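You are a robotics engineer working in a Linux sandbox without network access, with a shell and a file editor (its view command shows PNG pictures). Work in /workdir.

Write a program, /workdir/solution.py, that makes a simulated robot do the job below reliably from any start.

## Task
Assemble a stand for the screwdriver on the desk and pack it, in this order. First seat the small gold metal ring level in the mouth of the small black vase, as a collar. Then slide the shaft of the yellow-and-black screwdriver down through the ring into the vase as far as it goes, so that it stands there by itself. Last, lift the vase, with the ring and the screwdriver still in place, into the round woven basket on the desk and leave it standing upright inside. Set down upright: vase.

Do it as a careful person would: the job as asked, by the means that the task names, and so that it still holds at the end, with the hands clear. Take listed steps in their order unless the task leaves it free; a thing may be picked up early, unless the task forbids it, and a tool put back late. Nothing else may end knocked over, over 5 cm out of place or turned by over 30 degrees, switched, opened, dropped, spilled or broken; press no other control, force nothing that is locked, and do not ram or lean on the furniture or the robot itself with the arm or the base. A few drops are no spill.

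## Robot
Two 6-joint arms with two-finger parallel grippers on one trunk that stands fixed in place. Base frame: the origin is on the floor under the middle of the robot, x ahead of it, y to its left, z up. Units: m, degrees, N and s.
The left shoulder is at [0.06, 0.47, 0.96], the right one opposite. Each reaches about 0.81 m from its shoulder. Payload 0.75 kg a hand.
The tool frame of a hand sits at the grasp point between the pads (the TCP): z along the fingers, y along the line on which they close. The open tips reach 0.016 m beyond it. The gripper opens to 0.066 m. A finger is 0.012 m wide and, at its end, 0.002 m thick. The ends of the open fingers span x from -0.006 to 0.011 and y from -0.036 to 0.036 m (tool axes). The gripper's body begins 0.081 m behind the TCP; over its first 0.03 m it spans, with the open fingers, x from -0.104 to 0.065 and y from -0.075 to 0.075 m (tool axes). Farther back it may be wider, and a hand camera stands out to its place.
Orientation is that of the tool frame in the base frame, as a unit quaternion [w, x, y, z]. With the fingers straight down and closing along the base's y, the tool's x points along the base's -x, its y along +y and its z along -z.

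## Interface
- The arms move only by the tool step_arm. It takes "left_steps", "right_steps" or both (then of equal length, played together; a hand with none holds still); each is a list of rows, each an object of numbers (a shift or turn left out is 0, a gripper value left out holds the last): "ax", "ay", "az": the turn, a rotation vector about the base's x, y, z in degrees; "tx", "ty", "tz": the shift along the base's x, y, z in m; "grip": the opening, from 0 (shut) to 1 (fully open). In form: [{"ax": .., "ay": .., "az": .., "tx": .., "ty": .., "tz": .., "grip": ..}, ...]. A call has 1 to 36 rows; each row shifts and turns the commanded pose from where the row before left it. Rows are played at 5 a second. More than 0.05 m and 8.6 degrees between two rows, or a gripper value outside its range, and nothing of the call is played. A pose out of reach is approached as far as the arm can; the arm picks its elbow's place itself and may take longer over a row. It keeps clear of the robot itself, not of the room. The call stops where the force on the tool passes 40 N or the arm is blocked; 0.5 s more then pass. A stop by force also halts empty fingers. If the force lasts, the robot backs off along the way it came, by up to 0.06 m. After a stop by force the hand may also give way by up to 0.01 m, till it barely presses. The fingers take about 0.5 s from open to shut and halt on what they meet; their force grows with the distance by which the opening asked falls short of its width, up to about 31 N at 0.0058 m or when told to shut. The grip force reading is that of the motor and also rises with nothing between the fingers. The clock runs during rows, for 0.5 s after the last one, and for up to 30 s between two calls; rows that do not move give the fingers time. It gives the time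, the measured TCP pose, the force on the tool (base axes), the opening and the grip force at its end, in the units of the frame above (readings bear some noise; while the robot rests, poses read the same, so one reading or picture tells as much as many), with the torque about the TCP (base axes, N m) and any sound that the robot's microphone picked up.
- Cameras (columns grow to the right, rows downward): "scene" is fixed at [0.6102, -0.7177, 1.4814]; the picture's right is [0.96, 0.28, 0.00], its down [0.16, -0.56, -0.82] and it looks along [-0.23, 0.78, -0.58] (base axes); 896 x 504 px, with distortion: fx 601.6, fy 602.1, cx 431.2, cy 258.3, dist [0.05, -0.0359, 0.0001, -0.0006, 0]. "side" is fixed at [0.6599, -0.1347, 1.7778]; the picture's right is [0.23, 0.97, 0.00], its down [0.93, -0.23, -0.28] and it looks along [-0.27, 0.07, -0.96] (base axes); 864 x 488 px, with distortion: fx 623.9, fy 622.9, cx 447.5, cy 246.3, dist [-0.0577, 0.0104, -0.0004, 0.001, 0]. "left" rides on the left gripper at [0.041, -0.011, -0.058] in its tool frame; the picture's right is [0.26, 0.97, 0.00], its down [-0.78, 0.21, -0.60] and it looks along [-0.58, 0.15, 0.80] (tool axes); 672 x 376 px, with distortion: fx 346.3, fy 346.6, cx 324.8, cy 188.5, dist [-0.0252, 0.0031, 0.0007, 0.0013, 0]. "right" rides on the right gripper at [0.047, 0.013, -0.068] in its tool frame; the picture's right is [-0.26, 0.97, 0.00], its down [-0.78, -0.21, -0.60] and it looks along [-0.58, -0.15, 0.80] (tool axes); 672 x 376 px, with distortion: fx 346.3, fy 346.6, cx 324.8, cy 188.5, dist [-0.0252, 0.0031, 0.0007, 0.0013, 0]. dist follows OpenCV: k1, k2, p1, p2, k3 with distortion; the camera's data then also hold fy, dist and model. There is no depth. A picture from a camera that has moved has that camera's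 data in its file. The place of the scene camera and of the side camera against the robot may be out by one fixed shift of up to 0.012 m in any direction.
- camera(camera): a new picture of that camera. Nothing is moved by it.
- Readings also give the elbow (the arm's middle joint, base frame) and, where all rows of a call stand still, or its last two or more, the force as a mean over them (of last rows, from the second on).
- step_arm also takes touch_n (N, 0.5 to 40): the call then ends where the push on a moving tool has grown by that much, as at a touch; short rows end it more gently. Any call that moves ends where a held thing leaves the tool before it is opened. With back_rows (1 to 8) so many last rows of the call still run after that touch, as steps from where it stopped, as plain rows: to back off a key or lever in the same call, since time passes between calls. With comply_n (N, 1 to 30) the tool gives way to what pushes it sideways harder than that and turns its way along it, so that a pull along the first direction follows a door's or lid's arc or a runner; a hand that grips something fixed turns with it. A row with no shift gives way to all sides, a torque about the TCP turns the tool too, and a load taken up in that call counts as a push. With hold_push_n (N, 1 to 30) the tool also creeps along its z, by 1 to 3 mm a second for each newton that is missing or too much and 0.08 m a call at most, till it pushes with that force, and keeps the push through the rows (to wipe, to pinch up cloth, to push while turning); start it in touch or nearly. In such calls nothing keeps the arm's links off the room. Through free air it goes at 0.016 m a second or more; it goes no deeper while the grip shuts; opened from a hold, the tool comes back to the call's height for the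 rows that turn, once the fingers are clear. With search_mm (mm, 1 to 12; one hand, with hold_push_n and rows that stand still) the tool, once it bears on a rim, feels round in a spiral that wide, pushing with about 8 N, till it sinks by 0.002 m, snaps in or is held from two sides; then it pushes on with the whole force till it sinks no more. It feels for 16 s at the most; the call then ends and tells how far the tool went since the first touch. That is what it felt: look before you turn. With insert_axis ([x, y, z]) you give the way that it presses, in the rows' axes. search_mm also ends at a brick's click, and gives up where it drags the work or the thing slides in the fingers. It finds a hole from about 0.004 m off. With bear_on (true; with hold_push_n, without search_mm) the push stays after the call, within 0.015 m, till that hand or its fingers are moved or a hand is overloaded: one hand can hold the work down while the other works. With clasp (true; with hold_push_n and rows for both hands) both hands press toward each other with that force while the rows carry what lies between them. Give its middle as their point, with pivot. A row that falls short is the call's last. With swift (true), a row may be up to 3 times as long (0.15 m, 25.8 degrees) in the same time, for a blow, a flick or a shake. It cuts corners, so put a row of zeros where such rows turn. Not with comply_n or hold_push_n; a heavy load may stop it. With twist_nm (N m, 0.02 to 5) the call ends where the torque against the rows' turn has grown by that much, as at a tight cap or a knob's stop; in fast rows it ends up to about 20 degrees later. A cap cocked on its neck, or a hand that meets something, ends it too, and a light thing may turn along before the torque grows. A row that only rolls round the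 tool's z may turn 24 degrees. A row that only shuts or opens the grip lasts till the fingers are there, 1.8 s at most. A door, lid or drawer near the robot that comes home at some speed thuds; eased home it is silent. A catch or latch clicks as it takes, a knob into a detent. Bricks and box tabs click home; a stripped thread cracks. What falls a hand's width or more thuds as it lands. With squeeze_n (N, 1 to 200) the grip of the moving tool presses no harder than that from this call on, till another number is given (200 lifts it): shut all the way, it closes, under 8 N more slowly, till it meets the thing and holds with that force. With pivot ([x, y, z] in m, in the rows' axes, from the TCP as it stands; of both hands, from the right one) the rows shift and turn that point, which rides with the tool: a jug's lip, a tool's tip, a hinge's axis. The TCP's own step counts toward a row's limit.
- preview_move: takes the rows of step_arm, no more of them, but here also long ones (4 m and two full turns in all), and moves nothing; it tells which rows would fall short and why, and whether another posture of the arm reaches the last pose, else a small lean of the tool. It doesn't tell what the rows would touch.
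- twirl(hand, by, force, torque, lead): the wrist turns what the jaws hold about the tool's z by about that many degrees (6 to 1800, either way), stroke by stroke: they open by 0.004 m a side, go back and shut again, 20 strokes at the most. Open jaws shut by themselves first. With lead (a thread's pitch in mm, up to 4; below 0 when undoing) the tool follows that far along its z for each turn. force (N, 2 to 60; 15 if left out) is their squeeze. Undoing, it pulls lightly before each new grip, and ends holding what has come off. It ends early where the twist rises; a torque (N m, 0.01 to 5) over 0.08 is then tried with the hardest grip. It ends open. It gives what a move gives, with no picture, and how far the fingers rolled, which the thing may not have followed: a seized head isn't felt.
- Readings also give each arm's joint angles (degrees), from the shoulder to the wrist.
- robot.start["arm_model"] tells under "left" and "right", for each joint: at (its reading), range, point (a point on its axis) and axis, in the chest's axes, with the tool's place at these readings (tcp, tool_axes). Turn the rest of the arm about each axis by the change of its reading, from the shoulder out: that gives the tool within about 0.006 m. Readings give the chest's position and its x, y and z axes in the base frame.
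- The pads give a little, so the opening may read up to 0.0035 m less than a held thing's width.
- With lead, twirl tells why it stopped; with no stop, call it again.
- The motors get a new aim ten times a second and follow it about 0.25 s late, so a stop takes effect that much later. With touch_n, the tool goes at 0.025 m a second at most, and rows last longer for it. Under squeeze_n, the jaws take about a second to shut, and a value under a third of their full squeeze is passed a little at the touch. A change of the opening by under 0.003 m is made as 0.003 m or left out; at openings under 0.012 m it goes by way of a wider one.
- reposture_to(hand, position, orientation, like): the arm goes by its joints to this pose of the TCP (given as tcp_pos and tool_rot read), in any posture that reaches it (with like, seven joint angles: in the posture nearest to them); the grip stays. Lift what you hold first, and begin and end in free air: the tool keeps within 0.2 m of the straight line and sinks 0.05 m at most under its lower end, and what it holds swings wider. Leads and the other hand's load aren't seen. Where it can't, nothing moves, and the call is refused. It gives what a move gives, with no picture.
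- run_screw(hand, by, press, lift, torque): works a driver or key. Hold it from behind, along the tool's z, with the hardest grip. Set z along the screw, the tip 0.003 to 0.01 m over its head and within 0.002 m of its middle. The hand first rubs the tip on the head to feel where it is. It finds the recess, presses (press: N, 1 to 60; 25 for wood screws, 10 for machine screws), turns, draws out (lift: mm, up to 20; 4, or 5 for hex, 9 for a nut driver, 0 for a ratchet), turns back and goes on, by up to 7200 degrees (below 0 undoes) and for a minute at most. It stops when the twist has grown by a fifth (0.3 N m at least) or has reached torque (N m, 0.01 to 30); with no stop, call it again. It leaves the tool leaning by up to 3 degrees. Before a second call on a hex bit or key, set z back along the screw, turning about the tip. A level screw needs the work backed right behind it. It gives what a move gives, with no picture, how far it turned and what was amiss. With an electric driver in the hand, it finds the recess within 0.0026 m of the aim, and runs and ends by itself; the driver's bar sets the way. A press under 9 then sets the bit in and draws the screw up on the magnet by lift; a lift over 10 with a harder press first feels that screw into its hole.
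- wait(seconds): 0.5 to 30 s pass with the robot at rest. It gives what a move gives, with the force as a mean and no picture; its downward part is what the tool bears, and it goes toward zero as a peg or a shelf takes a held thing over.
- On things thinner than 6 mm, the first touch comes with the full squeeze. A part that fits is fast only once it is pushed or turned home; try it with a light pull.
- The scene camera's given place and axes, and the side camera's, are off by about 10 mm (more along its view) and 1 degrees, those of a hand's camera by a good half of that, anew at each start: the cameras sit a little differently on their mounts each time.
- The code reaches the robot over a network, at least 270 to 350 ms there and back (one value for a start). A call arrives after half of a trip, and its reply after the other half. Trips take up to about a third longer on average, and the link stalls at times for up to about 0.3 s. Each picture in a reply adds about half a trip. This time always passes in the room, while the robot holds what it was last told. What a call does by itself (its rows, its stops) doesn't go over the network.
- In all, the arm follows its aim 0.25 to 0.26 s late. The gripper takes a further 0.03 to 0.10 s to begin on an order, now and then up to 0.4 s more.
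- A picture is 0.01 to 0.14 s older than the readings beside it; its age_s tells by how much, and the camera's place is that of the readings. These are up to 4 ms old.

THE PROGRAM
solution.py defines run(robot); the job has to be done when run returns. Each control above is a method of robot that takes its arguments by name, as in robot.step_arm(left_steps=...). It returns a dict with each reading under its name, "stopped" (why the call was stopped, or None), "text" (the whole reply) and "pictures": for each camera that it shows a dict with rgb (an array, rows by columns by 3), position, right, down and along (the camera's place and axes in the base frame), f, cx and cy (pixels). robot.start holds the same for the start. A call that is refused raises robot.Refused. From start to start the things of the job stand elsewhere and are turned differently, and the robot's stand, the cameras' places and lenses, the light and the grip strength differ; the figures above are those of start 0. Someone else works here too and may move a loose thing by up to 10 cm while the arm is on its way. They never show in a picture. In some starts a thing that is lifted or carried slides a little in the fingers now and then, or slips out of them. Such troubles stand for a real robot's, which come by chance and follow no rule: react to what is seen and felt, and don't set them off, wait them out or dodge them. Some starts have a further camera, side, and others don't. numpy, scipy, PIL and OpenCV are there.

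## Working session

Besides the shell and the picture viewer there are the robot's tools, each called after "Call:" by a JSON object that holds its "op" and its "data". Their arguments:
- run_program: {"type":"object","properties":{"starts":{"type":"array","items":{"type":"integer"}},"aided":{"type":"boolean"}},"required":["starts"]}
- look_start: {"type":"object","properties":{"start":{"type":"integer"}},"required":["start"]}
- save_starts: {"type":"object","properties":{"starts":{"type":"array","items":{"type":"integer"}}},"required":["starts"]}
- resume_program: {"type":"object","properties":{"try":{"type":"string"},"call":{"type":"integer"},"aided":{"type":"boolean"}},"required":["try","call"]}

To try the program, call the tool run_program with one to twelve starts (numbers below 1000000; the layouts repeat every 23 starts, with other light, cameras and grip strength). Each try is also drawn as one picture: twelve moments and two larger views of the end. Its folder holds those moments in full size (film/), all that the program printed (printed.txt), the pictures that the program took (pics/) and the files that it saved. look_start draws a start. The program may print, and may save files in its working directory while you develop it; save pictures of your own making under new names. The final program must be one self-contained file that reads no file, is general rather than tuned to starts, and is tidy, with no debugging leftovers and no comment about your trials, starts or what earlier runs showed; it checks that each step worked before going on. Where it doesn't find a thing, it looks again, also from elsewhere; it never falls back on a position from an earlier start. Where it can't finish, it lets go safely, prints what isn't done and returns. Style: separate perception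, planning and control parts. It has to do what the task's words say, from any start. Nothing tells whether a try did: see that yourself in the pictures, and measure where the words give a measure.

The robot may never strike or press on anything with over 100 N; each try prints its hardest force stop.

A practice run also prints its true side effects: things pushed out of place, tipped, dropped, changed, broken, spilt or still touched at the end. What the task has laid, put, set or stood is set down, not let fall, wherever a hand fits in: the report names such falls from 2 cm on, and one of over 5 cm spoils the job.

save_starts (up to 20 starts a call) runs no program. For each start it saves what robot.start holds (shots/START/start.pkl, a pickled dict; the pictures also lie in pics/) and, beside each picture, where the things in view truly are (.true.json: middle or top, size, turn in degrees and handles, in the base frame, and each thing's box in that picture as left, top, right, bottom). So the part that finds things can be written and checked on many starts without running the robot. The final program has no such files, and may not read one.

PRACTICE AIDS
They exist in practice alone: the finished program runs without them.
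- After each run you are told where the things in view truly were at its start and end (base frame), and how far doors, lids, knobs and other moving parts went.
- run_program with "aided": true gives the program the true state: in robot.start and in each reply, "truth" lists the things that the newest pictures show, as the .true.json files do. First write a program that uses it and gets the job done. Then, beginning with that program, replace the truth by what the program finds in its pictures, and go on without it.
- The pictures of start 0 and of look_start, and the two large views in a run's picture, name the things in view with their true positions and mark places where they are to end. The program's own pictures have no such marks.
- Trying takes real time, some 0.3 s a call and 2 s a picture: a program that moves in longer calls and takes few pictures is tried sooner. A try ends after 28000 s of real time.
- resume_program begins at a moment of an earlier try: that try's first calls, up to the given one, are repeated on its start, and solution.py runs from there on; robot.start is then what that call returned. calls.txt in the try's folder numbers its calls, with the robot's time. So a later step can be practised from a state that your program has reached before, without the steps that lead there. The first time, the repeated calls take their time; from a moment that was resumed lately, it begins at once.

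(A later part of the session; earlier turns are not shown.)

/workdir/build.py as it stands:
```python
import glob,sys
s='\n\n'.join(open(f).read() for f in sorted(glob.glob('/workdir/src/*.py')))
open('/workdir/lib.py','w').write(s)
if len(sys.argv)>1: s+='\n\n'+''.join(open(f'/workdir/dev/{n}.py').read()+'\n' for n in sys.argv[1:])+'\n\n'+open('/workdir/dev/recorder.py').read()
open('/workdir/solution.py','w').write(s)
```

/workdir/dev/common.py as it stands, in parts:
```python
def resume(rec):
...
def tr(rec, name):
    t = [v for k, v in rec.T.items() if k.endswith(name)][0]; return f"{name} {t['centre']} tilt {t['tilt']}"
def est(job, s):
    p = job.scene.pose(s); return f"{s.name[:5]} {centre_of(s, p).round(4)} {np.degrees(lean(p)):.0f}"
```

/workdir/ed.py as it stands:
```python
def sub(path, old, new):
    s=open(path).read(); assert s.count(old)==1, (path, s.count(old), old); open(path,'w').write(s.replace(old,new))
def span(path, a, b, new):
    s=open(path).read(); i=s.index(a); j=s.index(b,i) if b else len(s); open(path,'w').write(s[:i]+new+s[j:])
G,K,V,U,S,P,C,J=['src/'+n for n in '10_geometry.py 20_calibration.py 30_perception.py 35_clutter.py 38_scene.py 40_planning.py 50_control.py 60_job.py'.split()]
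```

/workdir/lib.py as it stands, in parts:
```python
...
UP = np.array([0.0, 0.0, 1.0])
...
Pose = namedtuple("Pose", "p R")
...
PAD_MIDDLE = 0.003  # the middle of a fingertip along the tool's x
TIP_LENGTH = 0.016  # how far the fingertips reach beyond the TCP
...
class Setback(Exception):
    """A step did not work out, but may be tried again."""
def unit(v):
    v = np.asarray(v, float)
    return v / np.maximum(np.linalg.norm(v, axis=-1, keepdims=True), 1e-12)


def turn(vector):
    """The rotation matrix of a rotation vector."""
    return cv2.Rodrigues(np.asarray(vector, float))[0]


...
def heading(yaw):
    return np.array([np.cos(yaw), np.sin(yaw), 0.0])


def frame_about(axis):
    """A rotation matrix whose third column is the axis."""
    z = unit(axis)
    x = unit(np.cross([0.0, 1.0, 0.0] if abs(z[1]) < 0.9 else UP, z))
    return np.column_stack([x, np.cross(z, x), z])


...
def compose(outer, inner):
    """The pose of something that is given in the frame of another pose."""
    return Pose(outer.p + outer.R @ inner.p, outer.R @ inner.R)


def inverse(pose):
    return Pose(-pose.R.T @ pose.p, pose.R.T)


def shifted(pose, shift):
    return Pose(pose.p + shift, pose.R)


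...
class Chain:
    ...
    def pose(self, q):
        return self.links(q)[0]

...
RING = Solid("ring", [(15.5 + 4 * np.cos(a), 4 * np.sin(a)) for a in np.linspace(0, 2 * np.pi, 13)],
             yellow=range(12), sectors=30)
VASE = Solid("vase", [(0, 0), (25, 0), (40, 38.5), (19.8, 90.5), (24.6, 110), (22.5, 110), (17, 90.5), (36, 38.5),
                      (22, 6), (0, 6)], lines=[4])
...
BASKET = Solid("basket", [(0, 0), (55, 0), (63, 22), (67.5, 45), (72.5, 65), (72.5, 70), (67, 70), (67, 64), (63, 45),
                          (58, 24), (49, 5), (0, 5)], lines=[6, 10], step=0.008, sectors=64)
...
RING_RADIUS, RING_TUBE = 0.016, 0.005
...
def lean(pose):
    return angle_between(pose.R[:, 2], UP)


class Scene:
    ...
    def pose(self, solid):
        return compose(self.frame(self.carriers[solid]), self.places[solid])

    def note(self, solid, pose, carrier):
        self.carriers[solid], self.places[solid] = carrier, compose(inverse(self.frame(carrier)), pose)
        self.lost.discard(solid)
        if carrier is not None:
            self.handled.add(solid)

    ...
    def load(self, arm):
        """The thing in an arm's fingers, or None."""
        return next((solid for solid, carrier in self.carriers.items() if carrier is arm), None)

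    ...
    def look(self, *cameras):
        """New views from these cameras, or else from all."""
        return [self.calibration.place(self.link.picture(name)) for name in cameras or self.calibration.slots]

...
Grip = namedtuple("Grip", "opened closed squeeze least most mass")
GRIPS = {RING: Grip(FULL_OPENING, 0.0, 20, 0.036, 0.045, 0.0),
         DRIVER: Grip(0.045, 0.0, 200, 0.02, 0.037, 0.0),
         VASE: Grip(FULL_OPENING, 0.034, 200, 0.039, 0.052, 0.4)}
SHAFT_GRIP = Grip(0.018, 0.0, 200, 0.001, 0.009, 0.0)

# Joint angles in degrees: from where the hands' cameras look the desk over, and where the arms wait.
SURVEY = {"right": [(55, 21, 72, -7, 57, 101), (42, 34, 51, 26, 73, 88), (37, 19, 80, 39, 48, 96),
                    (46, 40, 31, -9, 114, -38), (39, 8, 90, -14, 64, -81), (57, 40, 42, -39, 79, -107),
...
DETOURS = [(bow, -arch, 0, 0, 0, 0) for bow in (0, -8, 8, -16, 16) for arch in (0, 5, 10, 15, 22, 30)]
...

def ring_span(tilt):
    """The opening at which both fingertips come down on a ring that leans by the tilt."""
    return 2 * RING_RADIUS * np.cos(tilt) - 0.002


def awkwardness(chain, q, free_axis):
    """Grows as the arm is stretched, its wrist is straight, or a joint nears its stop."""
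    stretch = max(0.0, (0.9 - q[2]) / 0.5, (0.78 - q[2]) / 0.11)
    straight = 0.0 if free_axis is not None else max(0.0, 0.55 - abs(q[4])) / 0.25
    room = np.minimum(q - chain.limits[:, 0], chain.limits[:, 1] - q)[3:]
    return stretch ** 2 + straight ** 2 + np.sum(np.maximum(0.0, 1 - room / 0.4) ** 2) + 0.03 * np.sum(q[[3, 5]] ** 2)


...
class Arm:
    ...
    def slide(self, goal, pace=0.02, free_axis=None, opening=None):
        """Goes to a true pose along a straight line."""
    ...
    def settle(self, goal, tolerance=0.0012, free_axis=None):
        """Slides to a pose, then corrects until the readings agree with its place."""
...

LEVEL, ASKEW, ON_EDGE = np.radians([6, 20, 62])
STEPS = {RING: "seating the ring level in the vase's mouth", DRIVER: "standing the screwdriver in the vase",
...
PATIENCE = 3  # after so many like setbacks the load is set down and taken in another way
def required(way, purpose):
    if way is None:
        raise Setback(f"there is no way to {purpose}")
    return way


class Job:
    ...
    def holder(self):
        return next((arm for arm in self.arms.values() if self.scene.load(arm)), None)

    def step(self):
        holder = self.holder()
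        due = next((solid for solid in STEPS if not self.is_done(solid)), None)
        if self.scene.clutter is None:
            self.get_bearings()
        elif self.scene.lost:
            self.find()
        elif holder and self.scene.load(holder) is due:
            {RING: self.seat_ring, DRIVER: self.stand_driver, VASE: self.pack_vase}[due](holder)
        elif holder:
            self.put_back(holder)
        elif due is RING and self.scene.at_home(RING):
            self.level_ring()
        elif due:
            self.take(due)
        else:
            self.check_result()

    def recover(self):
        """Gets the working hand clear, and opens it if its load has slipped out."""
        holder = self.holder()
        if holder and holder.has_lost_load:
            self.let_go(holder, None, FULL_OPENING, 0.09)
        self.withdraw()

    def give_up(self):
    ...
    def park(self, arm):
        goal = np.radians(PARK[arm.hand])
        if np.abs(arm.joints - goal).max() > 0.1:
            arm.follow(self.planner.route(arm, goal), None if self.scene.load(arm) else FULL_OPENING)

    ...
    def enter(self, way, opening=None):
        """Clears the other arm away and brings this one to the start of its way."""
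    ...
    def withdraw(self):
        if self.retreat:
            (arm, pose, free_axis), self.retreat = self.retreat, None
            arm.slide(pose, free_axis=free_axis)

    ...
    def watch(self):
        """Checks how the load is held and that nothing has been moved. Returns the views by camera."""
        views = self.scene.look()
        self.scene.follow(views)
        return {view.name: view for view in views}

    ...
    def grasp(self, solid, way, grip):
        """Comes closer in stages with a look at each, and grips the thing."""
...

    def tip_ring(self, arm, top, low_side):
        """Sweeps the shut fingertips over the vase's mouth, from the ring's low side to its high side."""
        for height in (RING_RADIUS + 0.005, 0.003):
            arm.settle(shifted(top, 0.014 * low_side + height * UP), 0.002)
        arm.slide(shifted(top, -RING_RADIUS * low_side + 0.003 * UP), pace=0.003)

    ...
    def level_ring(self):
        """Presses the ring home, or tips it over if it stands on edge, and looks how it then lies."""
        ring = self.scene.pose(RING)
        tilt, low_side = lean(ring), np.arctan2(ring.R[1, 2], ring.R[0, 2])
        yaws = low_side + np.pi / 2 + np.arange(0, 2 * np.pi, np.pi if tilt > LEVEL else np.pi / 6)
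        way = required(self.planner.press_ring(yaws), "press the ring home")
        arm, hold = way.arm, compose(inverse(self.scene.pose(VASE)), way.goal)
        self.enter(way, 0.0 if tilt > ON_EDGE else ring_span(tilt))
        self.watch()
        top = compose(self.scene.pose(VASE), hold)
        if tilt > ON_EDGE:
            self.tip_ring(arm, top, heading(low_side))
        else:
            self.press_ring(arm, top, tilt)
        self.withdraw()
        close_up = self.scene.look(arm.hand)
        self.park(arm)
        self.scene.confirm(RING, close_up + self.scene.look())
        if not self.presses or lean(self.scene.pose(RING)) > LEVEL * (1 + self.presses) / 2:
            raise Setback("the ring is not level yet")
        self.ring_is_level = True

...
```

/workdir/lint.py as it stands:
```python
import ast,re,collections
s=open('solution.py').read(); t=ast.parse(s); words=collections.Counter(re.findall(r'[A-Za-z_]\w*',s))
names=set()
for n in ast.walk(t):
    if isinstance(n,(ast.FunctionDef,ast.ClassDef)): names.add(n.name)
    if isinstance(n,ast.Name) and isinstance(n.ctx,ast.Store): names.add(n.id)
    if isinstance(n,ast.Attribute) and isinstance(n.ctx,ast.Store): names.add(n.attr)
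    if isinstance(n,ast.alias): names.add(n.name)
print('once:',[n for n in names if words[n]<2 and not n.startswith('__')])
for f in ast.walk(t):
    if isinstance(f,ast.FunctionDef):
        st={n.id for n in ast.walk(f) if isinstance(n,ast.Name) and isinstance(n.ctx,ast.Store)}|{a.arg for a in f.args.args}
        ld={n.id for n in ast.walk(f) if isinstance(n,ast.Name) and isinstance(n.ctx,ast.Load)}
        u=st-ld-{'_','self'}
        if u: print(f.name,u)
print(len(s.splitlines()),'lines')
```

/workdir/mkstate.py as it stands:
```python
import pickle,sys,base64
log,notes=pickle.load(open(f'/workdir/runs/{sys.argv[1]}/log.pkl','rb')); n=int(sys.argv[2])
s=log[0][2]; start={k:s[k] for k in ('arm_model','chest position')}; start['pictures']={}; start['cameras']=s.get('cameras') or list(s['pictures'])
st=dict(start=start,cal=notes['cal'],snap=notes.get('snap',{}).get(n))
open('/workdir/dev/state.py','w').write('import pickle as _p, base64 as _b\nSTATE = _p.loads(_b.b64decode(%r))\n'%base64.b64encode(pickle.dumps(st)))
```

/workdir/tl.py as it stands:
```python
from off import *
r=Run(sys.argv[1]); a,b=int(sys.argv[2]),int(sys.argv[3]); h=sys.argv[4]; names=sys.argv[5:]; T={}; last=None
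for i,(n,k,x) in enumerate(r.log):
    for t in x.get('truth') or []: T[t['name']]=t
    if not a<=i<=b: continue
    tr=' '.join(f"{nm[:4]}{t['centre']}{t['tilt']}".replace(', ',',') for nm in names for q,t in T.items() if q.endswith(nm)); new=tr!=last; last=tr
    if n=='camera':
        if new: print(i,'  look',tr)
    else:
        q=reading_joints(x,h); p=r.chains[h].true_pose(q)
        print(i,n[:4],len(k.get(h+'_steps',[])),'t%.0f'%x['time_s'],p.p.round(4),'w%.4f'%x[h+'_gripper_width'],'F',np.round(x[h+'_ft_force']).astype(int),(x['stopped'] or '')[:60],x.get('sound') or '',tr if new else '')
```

```bash
cd /workdir; python3 tl.py 042_start96 0 42 left ring vase | cut -c1-150
```

```text
0 star 0 t245 [0.1712 0.2537 1.1198] w0.0660 F [ 7 -8  7]   ring[0.319,0.18,0.909]124 vase[0.32,0.18,0.855]0
1 repo 0 t246 [0.1709 0.2535 1.1198] w0.0660 F [-1 -1  2]   
2 repo 0 t247 [0.1714 0.2534 1.1199] w0.0660 F [0 0 1]   
3 step 11 t250 [0.3181 0.177  0.9824] w0.0173 F [-11  12  -4]   
8 step 3 t254 [0.319  0.1765 0.9512] w0.0173 F [ 2 -3  7]   
9 step 2 t255 [0.3172 0.1775 0.948 ] w0.0173 F [ 4 -4  6]   
10 step 2 t256 [0.3157 0.1766 0.949 ] w0.0173 F [-5  5 -4]   
11 step 2 t258 [0.317  0.1757 0.9505] w0.0173 F [-7  8 -5]   
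12 step 2 t259 [0.3179 0.1758 0.951 ] w0.0173 F [-2  2 -1]   
13 step 7 t261 [0.3187 0.1769 0.945 ] w0.0223 F [ 3 -1  7]   
14 step 5 t263 [0.3166 0.1761 0.9382] w0.0276 F [ 2 -2  8]   ring[0.32,0.18,0.909]124 vase[0.32,0.18,0.856]0
15 step 3 t264 [0.3174 0.1773 0.9343] w0.0305 F [-2  1  4]   ring[0.319,0.18,0.909]120 vase[0.32,0.18,0.855]0
16 step 6 t266 [0.3182 0.1764 0.9279] w0.0305 F [ 2 -1  6]   ring[0.319,0.18,0.909]119 vase[0.32,0.18,0.855]0
17 step 5 t268 [0.317  0.1767 0.9836] w0.0305 F [-1  1 -9]   
19 step 11 t272 [0.1727 0.2518 1.1189] w0.0660 F [  7 -10   7]   
24 step 11 t278 [0.3168 0.1779 0.9833] w0.0163 F [-11  11  -4]   
29 step 3 t282 [0.3186 0.177  0.9515] w0.0163 F [ 2 -3  8]   
30 step 2 t283 [0.3176 0.1766 0.9485] w0.0163 F [ 0 -1  5]   
31 step 2 t284 [0.3166 0.1777 0.9485] w0.0163 F [-1  2 -1]   
32 step 2 t285 [0.3175 0.1773 0.95  ] w0.0163 F [-1  1 -4]   
33 step 6 t287 [0.3178 0.1773 0.9436] w0.0221 F [ 4 -4  7]   
34 step 5 t289 [0.3166 0.1756 0.9399] w0.0271 F [0 1 4]   
35 step 5 t292 [0.3179 0.1773 0.9362] w0.0302 F [ 0 -3  6]   
36 step 7 t294 [0.3172 0.178  0.9269] w0.0302 F [ 1 -2  5]   
37 step 5 t296 [0.3175 0.1782 0.9819] w0.0302 F [  0   1 -10]   
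39 step 11 t300 [0.1713 0.252  1.1202] w0.0660 F [  5 -10   7]   
```

```bash
cd /workdir && cat > e1.py <<'E'
from ed import *
sub(J,'LEVEL, ASKEW, ON_EDGE = np.radians([6, 20, 62])','LEVEL, ASKEW = np.radians([6, 20])')
span(J,'    def tip_ring(self','        self.withdraw()\n        close_up','''    def tip_ring(self, arm, top, tilt, high_side):
        """Bears with the shut fingertips on the high side of the ring, and follows it down."""
        def aim(angle, height):
            return shifted(top, RING_RADIUS * np.cos(angle) * high_side + (RING_RADIUS * np.sin(angle) + height) * UP)

        arm.settle(aim(tilt, 0.006))
        for angle in np.linspace(tilt, LEVEL, 4):
            arm.slide(aim(angle, -0.005), pace=0.002)

    def press_ring(self, arm, top):
        """Presses the ring home with both fingertips."""
        arm.settle(shifted(top, 0.007 * UP))
        arm.slide(shifted(top, -0.005 * UP), pace=0.002)
        self.presses += 1

    def level_ring(self):
        """Presses the ring home, or first tips it down if it is askew, and looks how it then lies."""
        ring = self.scene.pose(RING)
        tilt, low_side = lean(ring), np.arctan2(ring.R[1, 2], ring.R[0, 2])
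        yaws = [0, 180] if tilt > ASKEW else [90, 270] if tilt > LEVEL else range(0, 360, 30)
        way = required(self.planner.press_ring(low_side + np.radians(yaws)), "press the ring home")
        arm, hold = way.arm, compose(inverse(self.scene.pose(VASE)), way.goal)
        self.enter(way, 0.0 if tilt > ASKEW else 2 * RING_RADIUS - 0.003)
        self.watch()
        top = compose(self.scene.pose(VASE), hold)
        if tilt > ASKEW:
            self.tip_ring(arm, top, tilt, -heading(low_side))
        else:
            self.press_ring(arm, top)
''')
span(P,'def ring_span(tilt):','def awkwardness(','')
E
python3 e1.py; python3 mkstate.py 040_start96 93; python3 build.py state common lev
```

```text
(no output)
```

Call:
{"op": "resume_program", "data": {"try": "040_start96", "call": 93, "aided": true}}

```text
start 96: the program ran to its end; ended at 252 s after 66 calls; force stops 2, the hardest at 40 N; side effects: none; picture: runs/043_start96/film.png
truly, at the start (base frame, m): throwing ring middle [0.35, 0.06, 0.805], turned 0.0 degrees; clay vase middle [0.32, 0.18, 0.855], turned 0.0 degrees; cross screwdriver middle [0.48, -0.02, 0.815], turned 0.0 degrees; coiled basket middle [0.379, -0.135, 0.835], turned -174.0 degrees; clay hen middle [0.33, 0.34, 0.848], turned -90.0 degrees; display turntable switch middle [0.436, 0.16, 0.846], turned to -0.0 degrees (shut 0.0, open 36.0); voice fader middle [0.352, -0.27, 0.85], slid to 0.0 (shut 0.0, open 0.064); display turntable plate middle [0.56, 0.23, 0.841], turned to 0.0 degrees (shut 0.0, open 360.0); display turntable middle [0.54, 0.23, 0.817], turned -90.0 degrees; voice bass knob middle [0.46, -0.27, 0.85], turned to 130.0 degrees (shut 0.0, open 260.0); keys fader middle [0.352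, -0.326, 0.85], slid to 0.0 (shut 0.0, open 0.064); voice treble knob middle [0.512, -0.27, 0.85], turned to 130.0 degrees (shut 0.0, open 260.0); keys bass knob middle [0.46, -0.326, 0.85], turned to 130.0 degrees (shut 0.0, open 260.0); tape fader middle [0.352, -0.382, 0.85], slid to 0.0 (shut 0.0, open 0.064); voice gain knob middle [0.564, -0.27, 0.85], turned to 0.0 degrees (shut 0.0, open 260.0); keys treble knob middle [0.512, -0.326, 0.85], turned to 130.0 degrees (shut 0.0, open 260.0)
truly, at the end (base frame, m): throwing ring middle [0.322, 0.178, 0.909], turned 42.0 degrees; clay vase middle [0.32, 0.179, 0.855], turned 2.0 degrees; cross screwdriver middle [0.48, -0.02, 0.815], turned 0.0 degrees; coiled basket middle [0.379, -0.135, 0.835], turned -174.0 degrees; display turntable switch middle [0.436, 0.16, 0.846], turned to -0.0 degrees (shut 0.0, open 36.0); clay hen middle [0.33, 0.34, 0.848], turned -90.0 degrees; display turntable middle [0.54, 0.23, 0.817], turned -90.0 degrees; display turntable plate middle [0.56, 0.23, 0.841], turned to 0.0 degrees (shut 0.0, open 360.0); voice fader middle [0.352, -0.27, 0.85], slid to 0.0 (shut 0.0, open 0.064); keys fader middle [0.352, -0.326, 0.85], slid to 0.0 (shut 0.0, open 0.064); tape fader middle [0.352, -0.382, 0.85], slid to 0.0 (shut 0.0, open 0.064); main fader middle [0.352, -0.438, 0.85], slid to 0.0 (shut 0.0, open 0.064); voice bass knob middle [0.46, -0.27, 0.85], turned to 130.0 degrees (shut 0.0, open 260.0); keys bass knob middle [0.46, -0.326, 0.85], turned to 130.0 degrees (shut 0.0, open 260.0); tape bass knob middle [0.46, -0.382, 0.85], turned to 130.0 degrees (shut 0.0, open 260.0); record button middle [0.36, -0.495, 0.844], slid to -0.0 (shut 0.0, open 0.003)
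truly, parts that move: display turntable switch turns from 0 (shut) to 36 (open) degrees: -0 at the start, -0 to -0 on the way, -0 at the end; voice fader slides from 0 (shut) to 64 (open) mm: 0 at the start, 0 to 0 on the way, 0 at the end; display turntable plate turns from 0 (shut) to 360 (open) degrees: 0 at the start, 0 to 0 on the way, 0 at the end; voice bass knob turns from 0 (shut) to 260 (open) degrees: 130 at the start, 130 to 130 on the way, 130 at the end; keys fader slides from 0 (shut) to 64 (open) mm: 0 at the start, 0 to 0 on the way, 0 at the end; voice treble knob turns from 0 (shut) to 260 (open) degrees: 130 at the start, 130 to 130 on the way, 130 at the end; keys bass knob turns from 0 (shut) to 260 (open) degrees: 130 at the start, 130 to 130 on the way, 130 at the end; tape fader slides from 0 (shut) to 64 (open) mm: 0 at the start, 0 to 0 on the way, 0 at the end
the ring is not level yet ring [0.322, 0.18, 0.909] tilt 69 ring [0.3189 0.1784 0.9112] 71 vase [0.32, 0.18, 0.855] tilt 0
the left arm was held up ring [0.322, 0.179, 0.909] tilt 66 ring [0.3189 0.1785 0.9109] 71 vase [0.32, 0.18, 0.855] tilt 0
the left arm was held up ring [0.332, 0.173, 0.911] tilt 57 ring [0.319  0.1781 0.9106] 71 vase [0.325, 0.176, 0.858] tilt 6
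the left arm was held up ring [0.333, 0.172, 0.911] tilt 52 ring [0.3189 0.1777 0.9102] 71 vase [0.325, 0.175, 0.858] tilt 7
```

```bash
cd /workdir && cat > e1.py <<'E'
from ed import *
sub(J,'LEVEL, ASKEW = np.radians([6, 20])','LEVEL, ASKEW, ON_EDGE = np.radians([6, 20, 45])')
span(J,'    def tip_ring(self','        self.withdraw()\n        close_up','''    def take_out_ring(self, way):
        """Pinches a ring that stands on edge, to lean it on the desk beside the vase, where it tips flat."""
        self.grasp(RING, way, EDGE_GRIP)
        self.scene.note(RING, compose(way.arm.pose, PINCHED_RING), way.arm)
        vase, basket = self.scene.pose(VASE), self.scene.pose(BASKET)
        spot = vase.p + 0.12 * unit(basket.p - vase.p) + UP * (RING_RADIUS + RING_TUBE)
        self.origin = (Pose(spot, way.arm.pose.R @ turn([0.35, 0, 0]) @ PINCHED_RING.R), inverse(PINCHED_RING))

    def press_ring(self, way, tilt):
        """Presses the ring home with both fingertips, one of them following its high side down."""
        arm, hold = way.arm, compose(inverse(self.scene.pose(VASE)), way.goal)
        self.enter(way, 2 * RING_RADIUS * np.cos(tilt) - 0.002)
        self.watch()

        def aim(height):
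            return shifted(compose(self.scene.pose(VASE), hold), height * UP)

        arm.settle(aim(RING_RADIUS * np.sin(tilt) + 0.005))
        for angle in np.arange(tilt - 0.25, 0.15, -0.25):
            arm.slide(aim(RING_RADIUS * np.sin(angle)), pace=0.002, opening=2 * RING_RADIUS * np.cos(angle) - 0.002)
        arm.slide(aim(-0.005), pace=0.002, opening=2 * RING_RADIUS - 0.003)
        self.presses += 1

    def level_ring(self):
        """Presses the ring home and looks how it then lies. A ring on edge would only wedge, and is taken out."""
        ring = self.scene.pose(RING)
        tilt, low_side = lean(ring), np.arctan2(ring.R[1, 2], ring.R[0, 2])
        yaws = low_side + np.pi / 2 + np.arange(0, 2 * np.pi, np.pi if tilt > LEVEL else np.pi / 6)
        way = required(self.planner.press_ring(yaws), "reach the ring in the vase")
        if tilt > ON_EDGE:
            self.take_out_ring(way._replace(goal=shifted(way.goal, -RING_RADIUS * np.cos(tilt) * heading(low_side))))
            raise Setback("the ring stood on edge, and has to be seated afresh")
        self.press_ring(way, tilt)
''')
sub(J,'''        close_up = self.scene.look(arm.hand)
        self.park(arm)
''','''        close_up = self.scene.look(way.arm.hand)
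        self.park(way.arm)
''')
sub(J,'if not self.presses or lean(','if lean(')
sub(J,'elif holder and self.scene.load(holder) is due:','elif holder and holder.grip is GRIPS.get(due):')
sub(P,'''SHAFT_GRIP = Grip(0.018, 0.0, 200, 0.001, 0.009, 0.0)
''','''SHAFT_GRIP = Grip(0.018, 0.0, 200, 0.001, 0.009, 0.0)
EDGE_GRIP = Grip(0.035, 0.0, 20, 0.004, 0.02, 0.0)  # on the faces of a ring that stands on edge
PINCHED_RING = Pose(np.array([PAD_MIDDLE, 0, TIP_LENGTH + 0.008]), frame_about([0, 1, 0]))  # in the tool frame
''')
E
python3 e1.py; cat > dev/lev.py <<'E'
def main(rec):
    job = resume(rec)
    for k in range(9):
        try:
            job.recover(); job.step()
        except Setback as s: print(s)
        print(len(rec.log), tr(rec, "ring"), est(job, RING), tr(rec, "vase"))
        if job.ring_is_level: break
E
python3 mkstate.py 040_start96 93; python3 build.py state common lev
```

```text
(no output)
```

Call:
{"op": "resume_program", "data": {"try": "040_start96", "call": 93, "aided": true}}

```text
start 96: the program ran to its end; ended at 267 s after 94 calls; force stops 0; side effects: none; picture: runs/044_start96/film.png
truly, at the start (base frame, m): throwing ring middle [0.35, 0.06, 0.805], turned 0.0 degrees; clay vase middle [0.32, 0.18, 0.855], turned 0.0 degrees; cross screwdriver middle [0.48, -0.02, 0.815], turned 0.0 degrees; coiled basket middle [0.379, -0.135, 0.835], turned -174.0 degrees; clay hen middle [0.33, 0.34, 0.848], turned -90.0 degrees; display turntable switch middle [0.436, 0.16, 0.846], turned to -0.0 degrees (shut 0.0, open 36.0); voice fader middle [0.352, -0.27, 0.85], slid to 0.0 (shut 0.0, open 0.064); display turntable plate middle [0.56, 0.23, 0.841], turned to 0.0 degrees (shut 0.0, open 360.0); display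 turntable middle [0.54, 0.23, 0.817], turned -90.0 degrees; voice bass knob middle [0.46, -0.27, 0.85], turned to 130.0 degrees (shut 0.0, open 260.0); keys fader middle [0.352, -0.326, 0.85], slid to 0.0 (shut 0.0, open 0.064); voice treble knob middle [0.512, -0.27, 0.85], turned to 130.0 degrees (shut 0.0, open 260.0); keys bass knob middle [0.46, -0.326, 0.85], turned to 130.0 degrees (shut 0.0, open 260.0); tape fader middle [0.352, -0.382, 0.85], slid to 0.0 (shut 0.0, open 0.064); voice gain knob middle [0.564, -0.27, 0.85], turned to 0.0 degrees (shut 0.0, open 260.0); keys treble knob middle [0.512, -0.326, 0.85], turned to 130.0 degrees (shut 0.0, open 260.0)
truly, at the end (base frame, m): throwing ring middle [0.318, 0.179, 0.911], turned 10.0 degrees; clay vase middle [0.318, 0.179, 0.855], turned -11.0 degrees; cross screwdriver middle [0.48, -0.02, 0.815], turned 0.0 degrees; coiled basket middle [0.379, -0.135, 0.835], turned -174.0 degrees; voice fader middle [0.352, -0.27, 0.85], slid to 0.0 (shut 0.0, open 0.064); keys fader middle [0.352, -0.326, 0.85], slid to 0.0 (shut 0.0, open 0.064); tape fader middle [0.352, -0.382, 0.85], slid to 0.0 (shut 0.0, open 0.064); clay hen middle [0.33, 0.34, 0.848], turned -90.0 degrees; main fader middle [0.352, -0.438, 0.85], slid to 0.0 (shut 0.0, open 0.064); voice bass knob middle [0.46, -0.27, 0.85], turned to 130.0 degrees (shut 0.0, open 260.0); keys bass knob middle [0.46, -0.326, 0.85], turned to 130.0 degrees (shut 0.0, open 260.0); display turntable switch middle [0.436, 0.16, 0.846], turned to -0.0 degrees (shut 0.0, open 36.0); tape bass knob middle [0.46, -0.382, 0.85], turned to 130.0 degrees (shut 0.0, open 260.0); record button middle [0.36, -0.495, 0.844], slid to -0.0 (shut 0.0, open 0.003); sound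 mixer middle [0.46, -0.38, 0.946], turned -90.0 degrees; voice treble knob middle [0.512, -0.27, 0.85], turned to 130.0 degrees (shut 0.0, open 260.0)
truly, parts that move: display turntable switch turns from 0 (shut) to 36 (open) degrees: -0 at the start, -0 to -0 on the way, -0 at the end; voice fader slides from 0 (shut) to 64 (open) mm: 0 at the start, 0 to 0 on the way, 0 at the end; display turntable plate turns from 0 (shut) to 360 (open) degrees: 0 at the start, 0 to 0 on the way, 0 at the end; voice bass knob turns from 0 (shut) to 260 (open) degrees: 130 at the start, 130 to 130 on the way, 130 at the end; keys fader slides from 0 (shut) to 64 (open) mm: 0 at the start, 0 to 0 on the way, 0 at the end; voice treble knob turns from 0 (shut) to 260 (open) degrees: 130 at the start, 130 to 130 on the way, 130 at the end; keys bass knob turns from 0 (shut) to 260 (open) degrees: 130 at the start, 130 to 130 on the way, 130 at the end; tape fader slides from 0 (shut) to 64 (open) mm: 0 at the start, 0 to 0 on the way, 0 at the end
the ring stood on edge, and has to be seated afresh
20 ring [0.318, 0.179, 0.909] tilt 102 ring [0.3138 0.1813 0.9063] 90 vase [0.318, 0.179, 0.855] tilt 0
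27 ring [0.355, 0.087, 0.805] tilt 0 ring [0.3397 0.0911 0.8   ] 110 vase [0.318, 0.179, 0.855] tilt 0
32 ring [0.355, 0.087, 0.805] tilt 0 ring [0.3539 0.0862 0.8043] 0 vase [0.318, 0.179, 0.855] tilt 0
54 ring [0.355, 0.088, 0.935] tilt 0 ring [0.3538 0.0871 0.9343] 2 vase [0.318, 0.179, 0.855] tilt 0
78 ring [0.319, 0.179, 0.911] tilt 5 ring [0.3166 0.1785 0.9124] 3 vase [0.318, 0.179, 0.855] tilt 0
95 ring [0.318, 0.179, 0.911] tilt 1 ring [0.3167 0.1777 0.9119] 2 vase [0.318, 0.179, 0.855] tilt 0
```

```bash
cd /workdir
python3 tl.py 044_start96 8 28 left ring vase | cut -c1-150; python3 mkstate.py 041_start96 67; python3 build.py state common lev
```

```text
8 step 3 t167 [0.3134 0.1787 0.9619] w0.0348 F [ 13 -13   2]   ring[0.321,0.18,0.909]72 vase[0.32,0.18,0.855]0
13 step 2 t171 [0.3105 0.179  0.9441] w0.0348 F [ 2 -2  6]   
18 step 2 t175 [0.3124 0.1779 0.9329] w0.0348 F [ 2 -3  7]   ring[0.321,0.18,0.909]74 vase[0.32,0.18,0.855]0
19 step 2 t177 [0.3124 0.1789 0.9301] w0.0094 F [ 4 -6  8]   ring[0.318,0.179,0.909]102 vase[0.318,0.179,0.855]0
20 step 5 t178 [0.3219 0.1738 0.9831] w0.0094 F [ -1   0 -10]   ring[0.327,0.174,0.962]102 vase[0.318,0.179,0.855]0
21 step 10 t182 [0.3473 0.0843 0.9329] w0.0094 F [-18  24  -6]   ring[0.345,0.088,0.912]82 vase[0.318,0.179,0.855]0
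22 step 7 t184 [0.3452 0.0852 0.85  ] w0.0094 F [ 1 -1  4]   ring[0.344,0.089,0.829]82 vase[0.318,0.179,0.855]0
23 step 2 t186 [0.347  0.0851 0.8516] w0.0094 F [-1  3  2]   ring[0.346,0.089,0.83]82 vase[0.318,0.179,0.855]0
24 step 5 t188 [0.3462 0.085  0.8441] w0.0094 F [ 1 -2  4]   ring[0.344,0.089,0.822]82 vase[0.318,0.179,0.855]0
25 step 2 t190 [0.3457 0.0851 0.8425] w0.0660 F [-5  6  3]   ring[0.355,0.087,0.805]0 vase[0.318,0.179,0.855]0
26 step 7 t192 [0.3751 0.0723 0.9268] w0.0660 F [-23  26  -7]   
27 step 16 t196 [0.1717 0.2515 1.1204] w0.0660 F [ 6 -8 10]   
```

Call:
{"op": "resume_program", "data": {"try": "041_start96", "call": 160, "aided": true}}

```text
start 96: the program ran to its end; ended at 346 s after 88 calls; force stops 0; side effects: none; picture: runs/045_start96/film.png
truly, at the start (base frame, m): throwing ring middle [0.35, 0.06, 0.805], turned 0.0 degrees; clay vase middle [0.32, 0.18, 0.855], turned 0.0 degrees; cross screwdriver middle [0.48, -0.02, 0.815], turned 0.0 degrees; coiled basket middle [0.379, -0.135, 0.835], turned -174.0 degrees; clay hen middle [0.33, 0.34, 0.848], turned -90.0 degrees; display turntable switch middle [0.436, 0.16, 0.846], turned to -0.0 degrees (shut 0.0, open 36.0); voice fader middle [0.352, -0.27, 0.85], slid to 0.0 (shut 0.0, open 0.064); display turntable plate middle [0.56, 0.23, 0.841], turned to 0.0 degrees (shut 0.0, open 360.0); display turntable middle [0.54, 0.23, 0.817], turned -90.0 degrees; voice bass knob middle [0.46, -0.27, 0.85], turned to 130.0 degrees (shut 0.0, open 260.0); keys fader middle [0.352, -0.326, 0.85], slid to 0.0 (shut 0.0, open 0.064); voice treble knob middle [0.512, -0.27, 0.85], turned to 130.0 degrees (shut 0.0, open 260.0); keys bass knob middle [0.46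, -0.326, 0.85], turned to 130.0 degrees (shut 0.0, open 260.0); tape fader middle [0.352, -0.382, 0.85], slid to 0.0 (shut 0.0, open 0.064); voice gain knob middle [0.564, -0.27, 0.85], turned to 0.0 degrees (shut 0.0, open 260.0); keys treble knob middle [0.512, -0.326, 0.85], turned to 130.0 degrees (shut 0.0, open 260.0)
truly, at the end (base frame, m): throwing ring middle [0.32, 0.18, 0.908], turned 107.0 degrees; clay vase middle [0.32, 0.18, 0.855], turned -1.0 degrees; cross screwdriver middle [0.48, -0.02, 0.815], turned 0.0 degrees; coiled basket middle [0.379, -0.135, 0.835], turned -174.0 degrees; voice fader middle [0.352, -0.27, 0.85], slid to 0.0 (shut 0.0, open 0.064); keys fader middle [0.352, -0.326, 0.85], slid to 0.0 (shut 0.0, open 0.064); tape fader middle [0.352, -0.382, 0.85], slid to 0.0 (shut 0.0, open 0.064); clay hen middle [0.33, 0.34, 0.848], turned -90.0 degrees; main fader middle [0.352, -0.438, 0.85], slid to 0.0 (shut 0.0, open 0.064); voice bass knob middle [0.46, -0.27, 0.85], turned to 130.0 degrees (shut 0.0, open 260.0); keys bass knob middle [0.46, -0.326, 0.85], turned to 130.0 degrees (shut 0.0, open 260.0); display turntable switch middle [0.436, 0.16, 0.846], turned to -0.0 degrees (shut 0.0, open 36.0); tape bass knob middle [0.46, -0.382, 0.85], turned to 130.0 degrees (shut 0.0, open 260.0); record button middle [0.36, -0.495, 0.844], slid to -0.0 (shut 0.0, open 0.003); voice treble knob middle [0.512, -0.27, 0.85], turned to 130.0 degrees (shut 0.0, open 260.0); sound mixer middle [0.46, -0.38, 0.946], turned -90.0 degrees
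truly, parts that move: display turntable switch turns from 0 (shut) to 36 (open) degrees: -0 at the start, -0 to -0 on the way, -0 at the end; voice fader slides from 0 (shut) to 64 (open) mm: 0 at the start, 0 to 0 on the way, 0 at the end; display turntable plate turns from 0 (shut) to 360 (open) degrees: 0 at the start, 0 to 0 on the way, 0 at the end; voice bass knob turns from 0 (shut) to 260 (open) degrees: 130 at the start, 130 to 130 on the way, 130 at the end; keys fader slides from 0 (shut) to 64 (open) mm: 0 at the start, 0 to 0 on the way, 0 at the end; voice treble knob turns from 0 (shut) to 260 (open) degrees: 130 at the start, 130 to 130 on the way, 130 at the end; keys bass knob turns from 0 (shut) to 260 (open) degrees: 130 at the start, 130 to 130 on the way, 130 at the end; tape fader slides from 0 (shut) to 64 (open) mm: 0 at the start, 0 to 0 on the way, 0 at the end
the ring stood on edge, and has to be seated afresh
20 ring [0.319, 0.18, 0.909] tilt 124 ring [0.3096 0.1833 0.9063] 90 vase [0.32, 0.18, 0.855] tilt 0
the left hand cannot reach its goal
25 ring [0.328, 0.066, 0.805] tilt 180 ring [0.3398 0.0605 0.8   ] 110 vase [0.32, 0.18, 0.855] tilt 0
30 ring [0.328, 0.066, 0.805] tilt 180 ring [0.3273 0.0653 0.8043] 0 vase [0.32, 0.18, 0.855] tilt 0
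52 ring [0.326, 0.066, 0.937] tilt 180 ring [0.3257 0.0647 0.9361] 1 vase [0.32, 0.18, 0.855] tilt 0
74 ring [0.32, 0.179, 0.909] tilt 171 ring [0.3176 0.1787 0.9115] 15 vase [0.32, 0.18, 0.855] tilt 0
89 ring [0.32, 0.18, 0.908] tilt 180 ring [0.3175 0.1784 0.9102] 2 vase [0.32, 0.18, 0.855] tilt 0
```

```bash
cd /workdir && tail -1 runs/042_start96/calls.txt; python3 mkstate.py 042_start96 78; sed -i 's/range(9)/range(3)/' dev/lev.py; python3 build.py state common lev
```

```text
238 349.1 s camera
```

Call:
{"op": "resume_program", "data": {"try": "042_start96", "call": 238, "aided": true}}

```text
start 96: the program ran to its end; ended at 388 s after 30 calls; force stops 0; side effects: none; picture: runs/046_start96/film.png
truly, at the start (base frame, m): throwing ring middle [0.35, 0.06, 0.805], turned 0.0 degrees; clay vase middle [0.32, 0.18, 0.855], turned 0.0 degrees; cross screwdriver middle [0.48, -0.02, 0.815], turned 0.0 degrees; coiled basket middle [0.379, -0.135, 0.835], turned -174.0 degrees; clay hen middle [0.33, 0.34, 0.848], turned -90.0 degrees; display turntable switch middle [0.436, 0.16, 0.846], turned to -0.0 degrees (shut 0.0, open 36.0); voice fader middle [0.352, -0.27, 0.85], slid to 0.0 (shut 0.0, open 0.064); display turntable plate middle [0.56, 0.23, 0.841], turned to 0.0 degrees (shut 0.0, open 360.0); display turntable middle [0.54, 0.23, 0.817], turned -90.0 degrees; voice bass knob middle [0.46, -0.27, 0.85], turned to 130.0 degrees (shut 0.0, open 260.0); keys fader middle [0.352, -0.326, 0.85], slid to 0.0 (shut 0.0, open 0.064); voice treble knob middle [0.512, -0.27, 0.85], turned to 130.0 degrees (shut 0.0, open 260.0); keys bass knob middle [0.46, -0.326, 0.85], turned to 130.0 degrees (shut 0.0, open 260.0);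 tape fader middle [0.352, -0.382, 0.85], slid to 0.0 (shut 0.0, open 0.064); voice gain knob middle [0.564, -0.27, 0.85], turned to 0.0 degrees (shut 0.0, open 260.0); keys treble knob middle [0.512, -0.326, 0.85], turned to 130.0 degrees (shut 0.0, open 260.0)
truly, at the end (base frame, m): throwing ring middle [0.329, 0.097, 0.805], turned 106.0 degrees; clay vase middle [0.32, 0.179, 0.855], turned -3.0 degrees; cross screwdriver middle [0.48, -0.02, 0.815], turned 0.0 degrees; coiled basket middle [0.379, -0.135, 0.835], turned -174.0 degrees; voice fader middle [0.352, -0.27, 0.85], slid to 0.0 (shut 0.0, open 0.064); keys fader middle [0.352, -0.326, 0.85], slid to 0.0 (shut 0.0, open 0.064); tape fader middle [0.352, -0.382, 0.85], slid to 0.0 (shut 0.0, open 0.064); clay hen middle [0.33, 0.34, 0.848], turned -90.0 degrees; main fader middle [0.352, -0.438, 0.85], slid to 0.0 (shut 0.0, open 0.064); voice bass knob middle [0.46, -0.27, 0.85], turned to 130.0 degrees (shut 0.0, open 260.0); keys bass knob middle [0.46, -0.326, 0.85], turned to 130.0 degrees (shut 0.0, open 260.0); display turntable switch middle [0.436, 0.16, 0.846], turned to -0.0 degrees (shut 0.0, open 36.0); tape bass knob middle [0.46, -0.382, 0.85], turned to 130.0 degrees (shut 0.0, open 260.0); record button middle [0.36, -0.495, 0.844], slid to -0.0 (shut 0.0, open 0.003); voice treble knob middle [0.512, -0.27, 0.85], turned to 130.0 degrees (shut 0.0, open 260.0); sound mixer middle [0.46, -0.38, 0.946], turned -90.0 degrees
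truly, parts that move: display turntable switch turns from 0 (shut) to 36 (open) degrees: -0 at the start, -0 to -0 on the way, -0 at the end; voice fader slides from 0 (shut) to 64 (open) mm: 0 at the start, 0 to 0 on the way, 0 at the end; display turntable plate turns from 0 (shut) to 360 (open) degrees: 0 at the start, 0 to 0 on the way, 0 at the end; voice bass knob turns from 0 (shut) to 260 (open) degrees: 130 at the start, 130 to 130 on the way, 130 at the end; keys fader slides from 0 (shut) to 64 (open) mm: 0 at the start, 0 to 0 on the way, 0 at the end; voice treble knob turns from 0 (shut) to 260 (open) degrees: 130 at the start, 130 to 130 on the way, 130 at the end; keys bass knob turns from 0 (shut) to 260 (open) degrees: 130 at the start, 130 to 130 on the way, 130 at the end; tape fader slides from 0 (shut) to 64 (open) mm: 0 at the start, 0 to 0 on the way, 0 at the end
the ring stood on edge, and has to be seated afresh
20 ring [0.318, 0.179, 0.909] tilt 118 ring [0.3105 0.1831 0.9067] 91 vase [0.32, 0.179, 0.856] tilt 1
26 ring [0.329, 0.097, 0.805] tilt 180 ring [0.3408 0.0924 0.8   ] 111 vase [0.32, 0.179, 0.855] tilt 0
31 ring [0.329, 0.097, 0.805] tilt 180 ring [0.3277 0.0954 0.8044] 0 vase [0.32, 0.179, 0.855] tilt 0
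```

```bash
cd /workdir && python3 build.py; awk 'length>120' src/*.py; python3 lint.py; python3 build.py log
```

```text
once: ['numpy', 'run']
1829 lines
```

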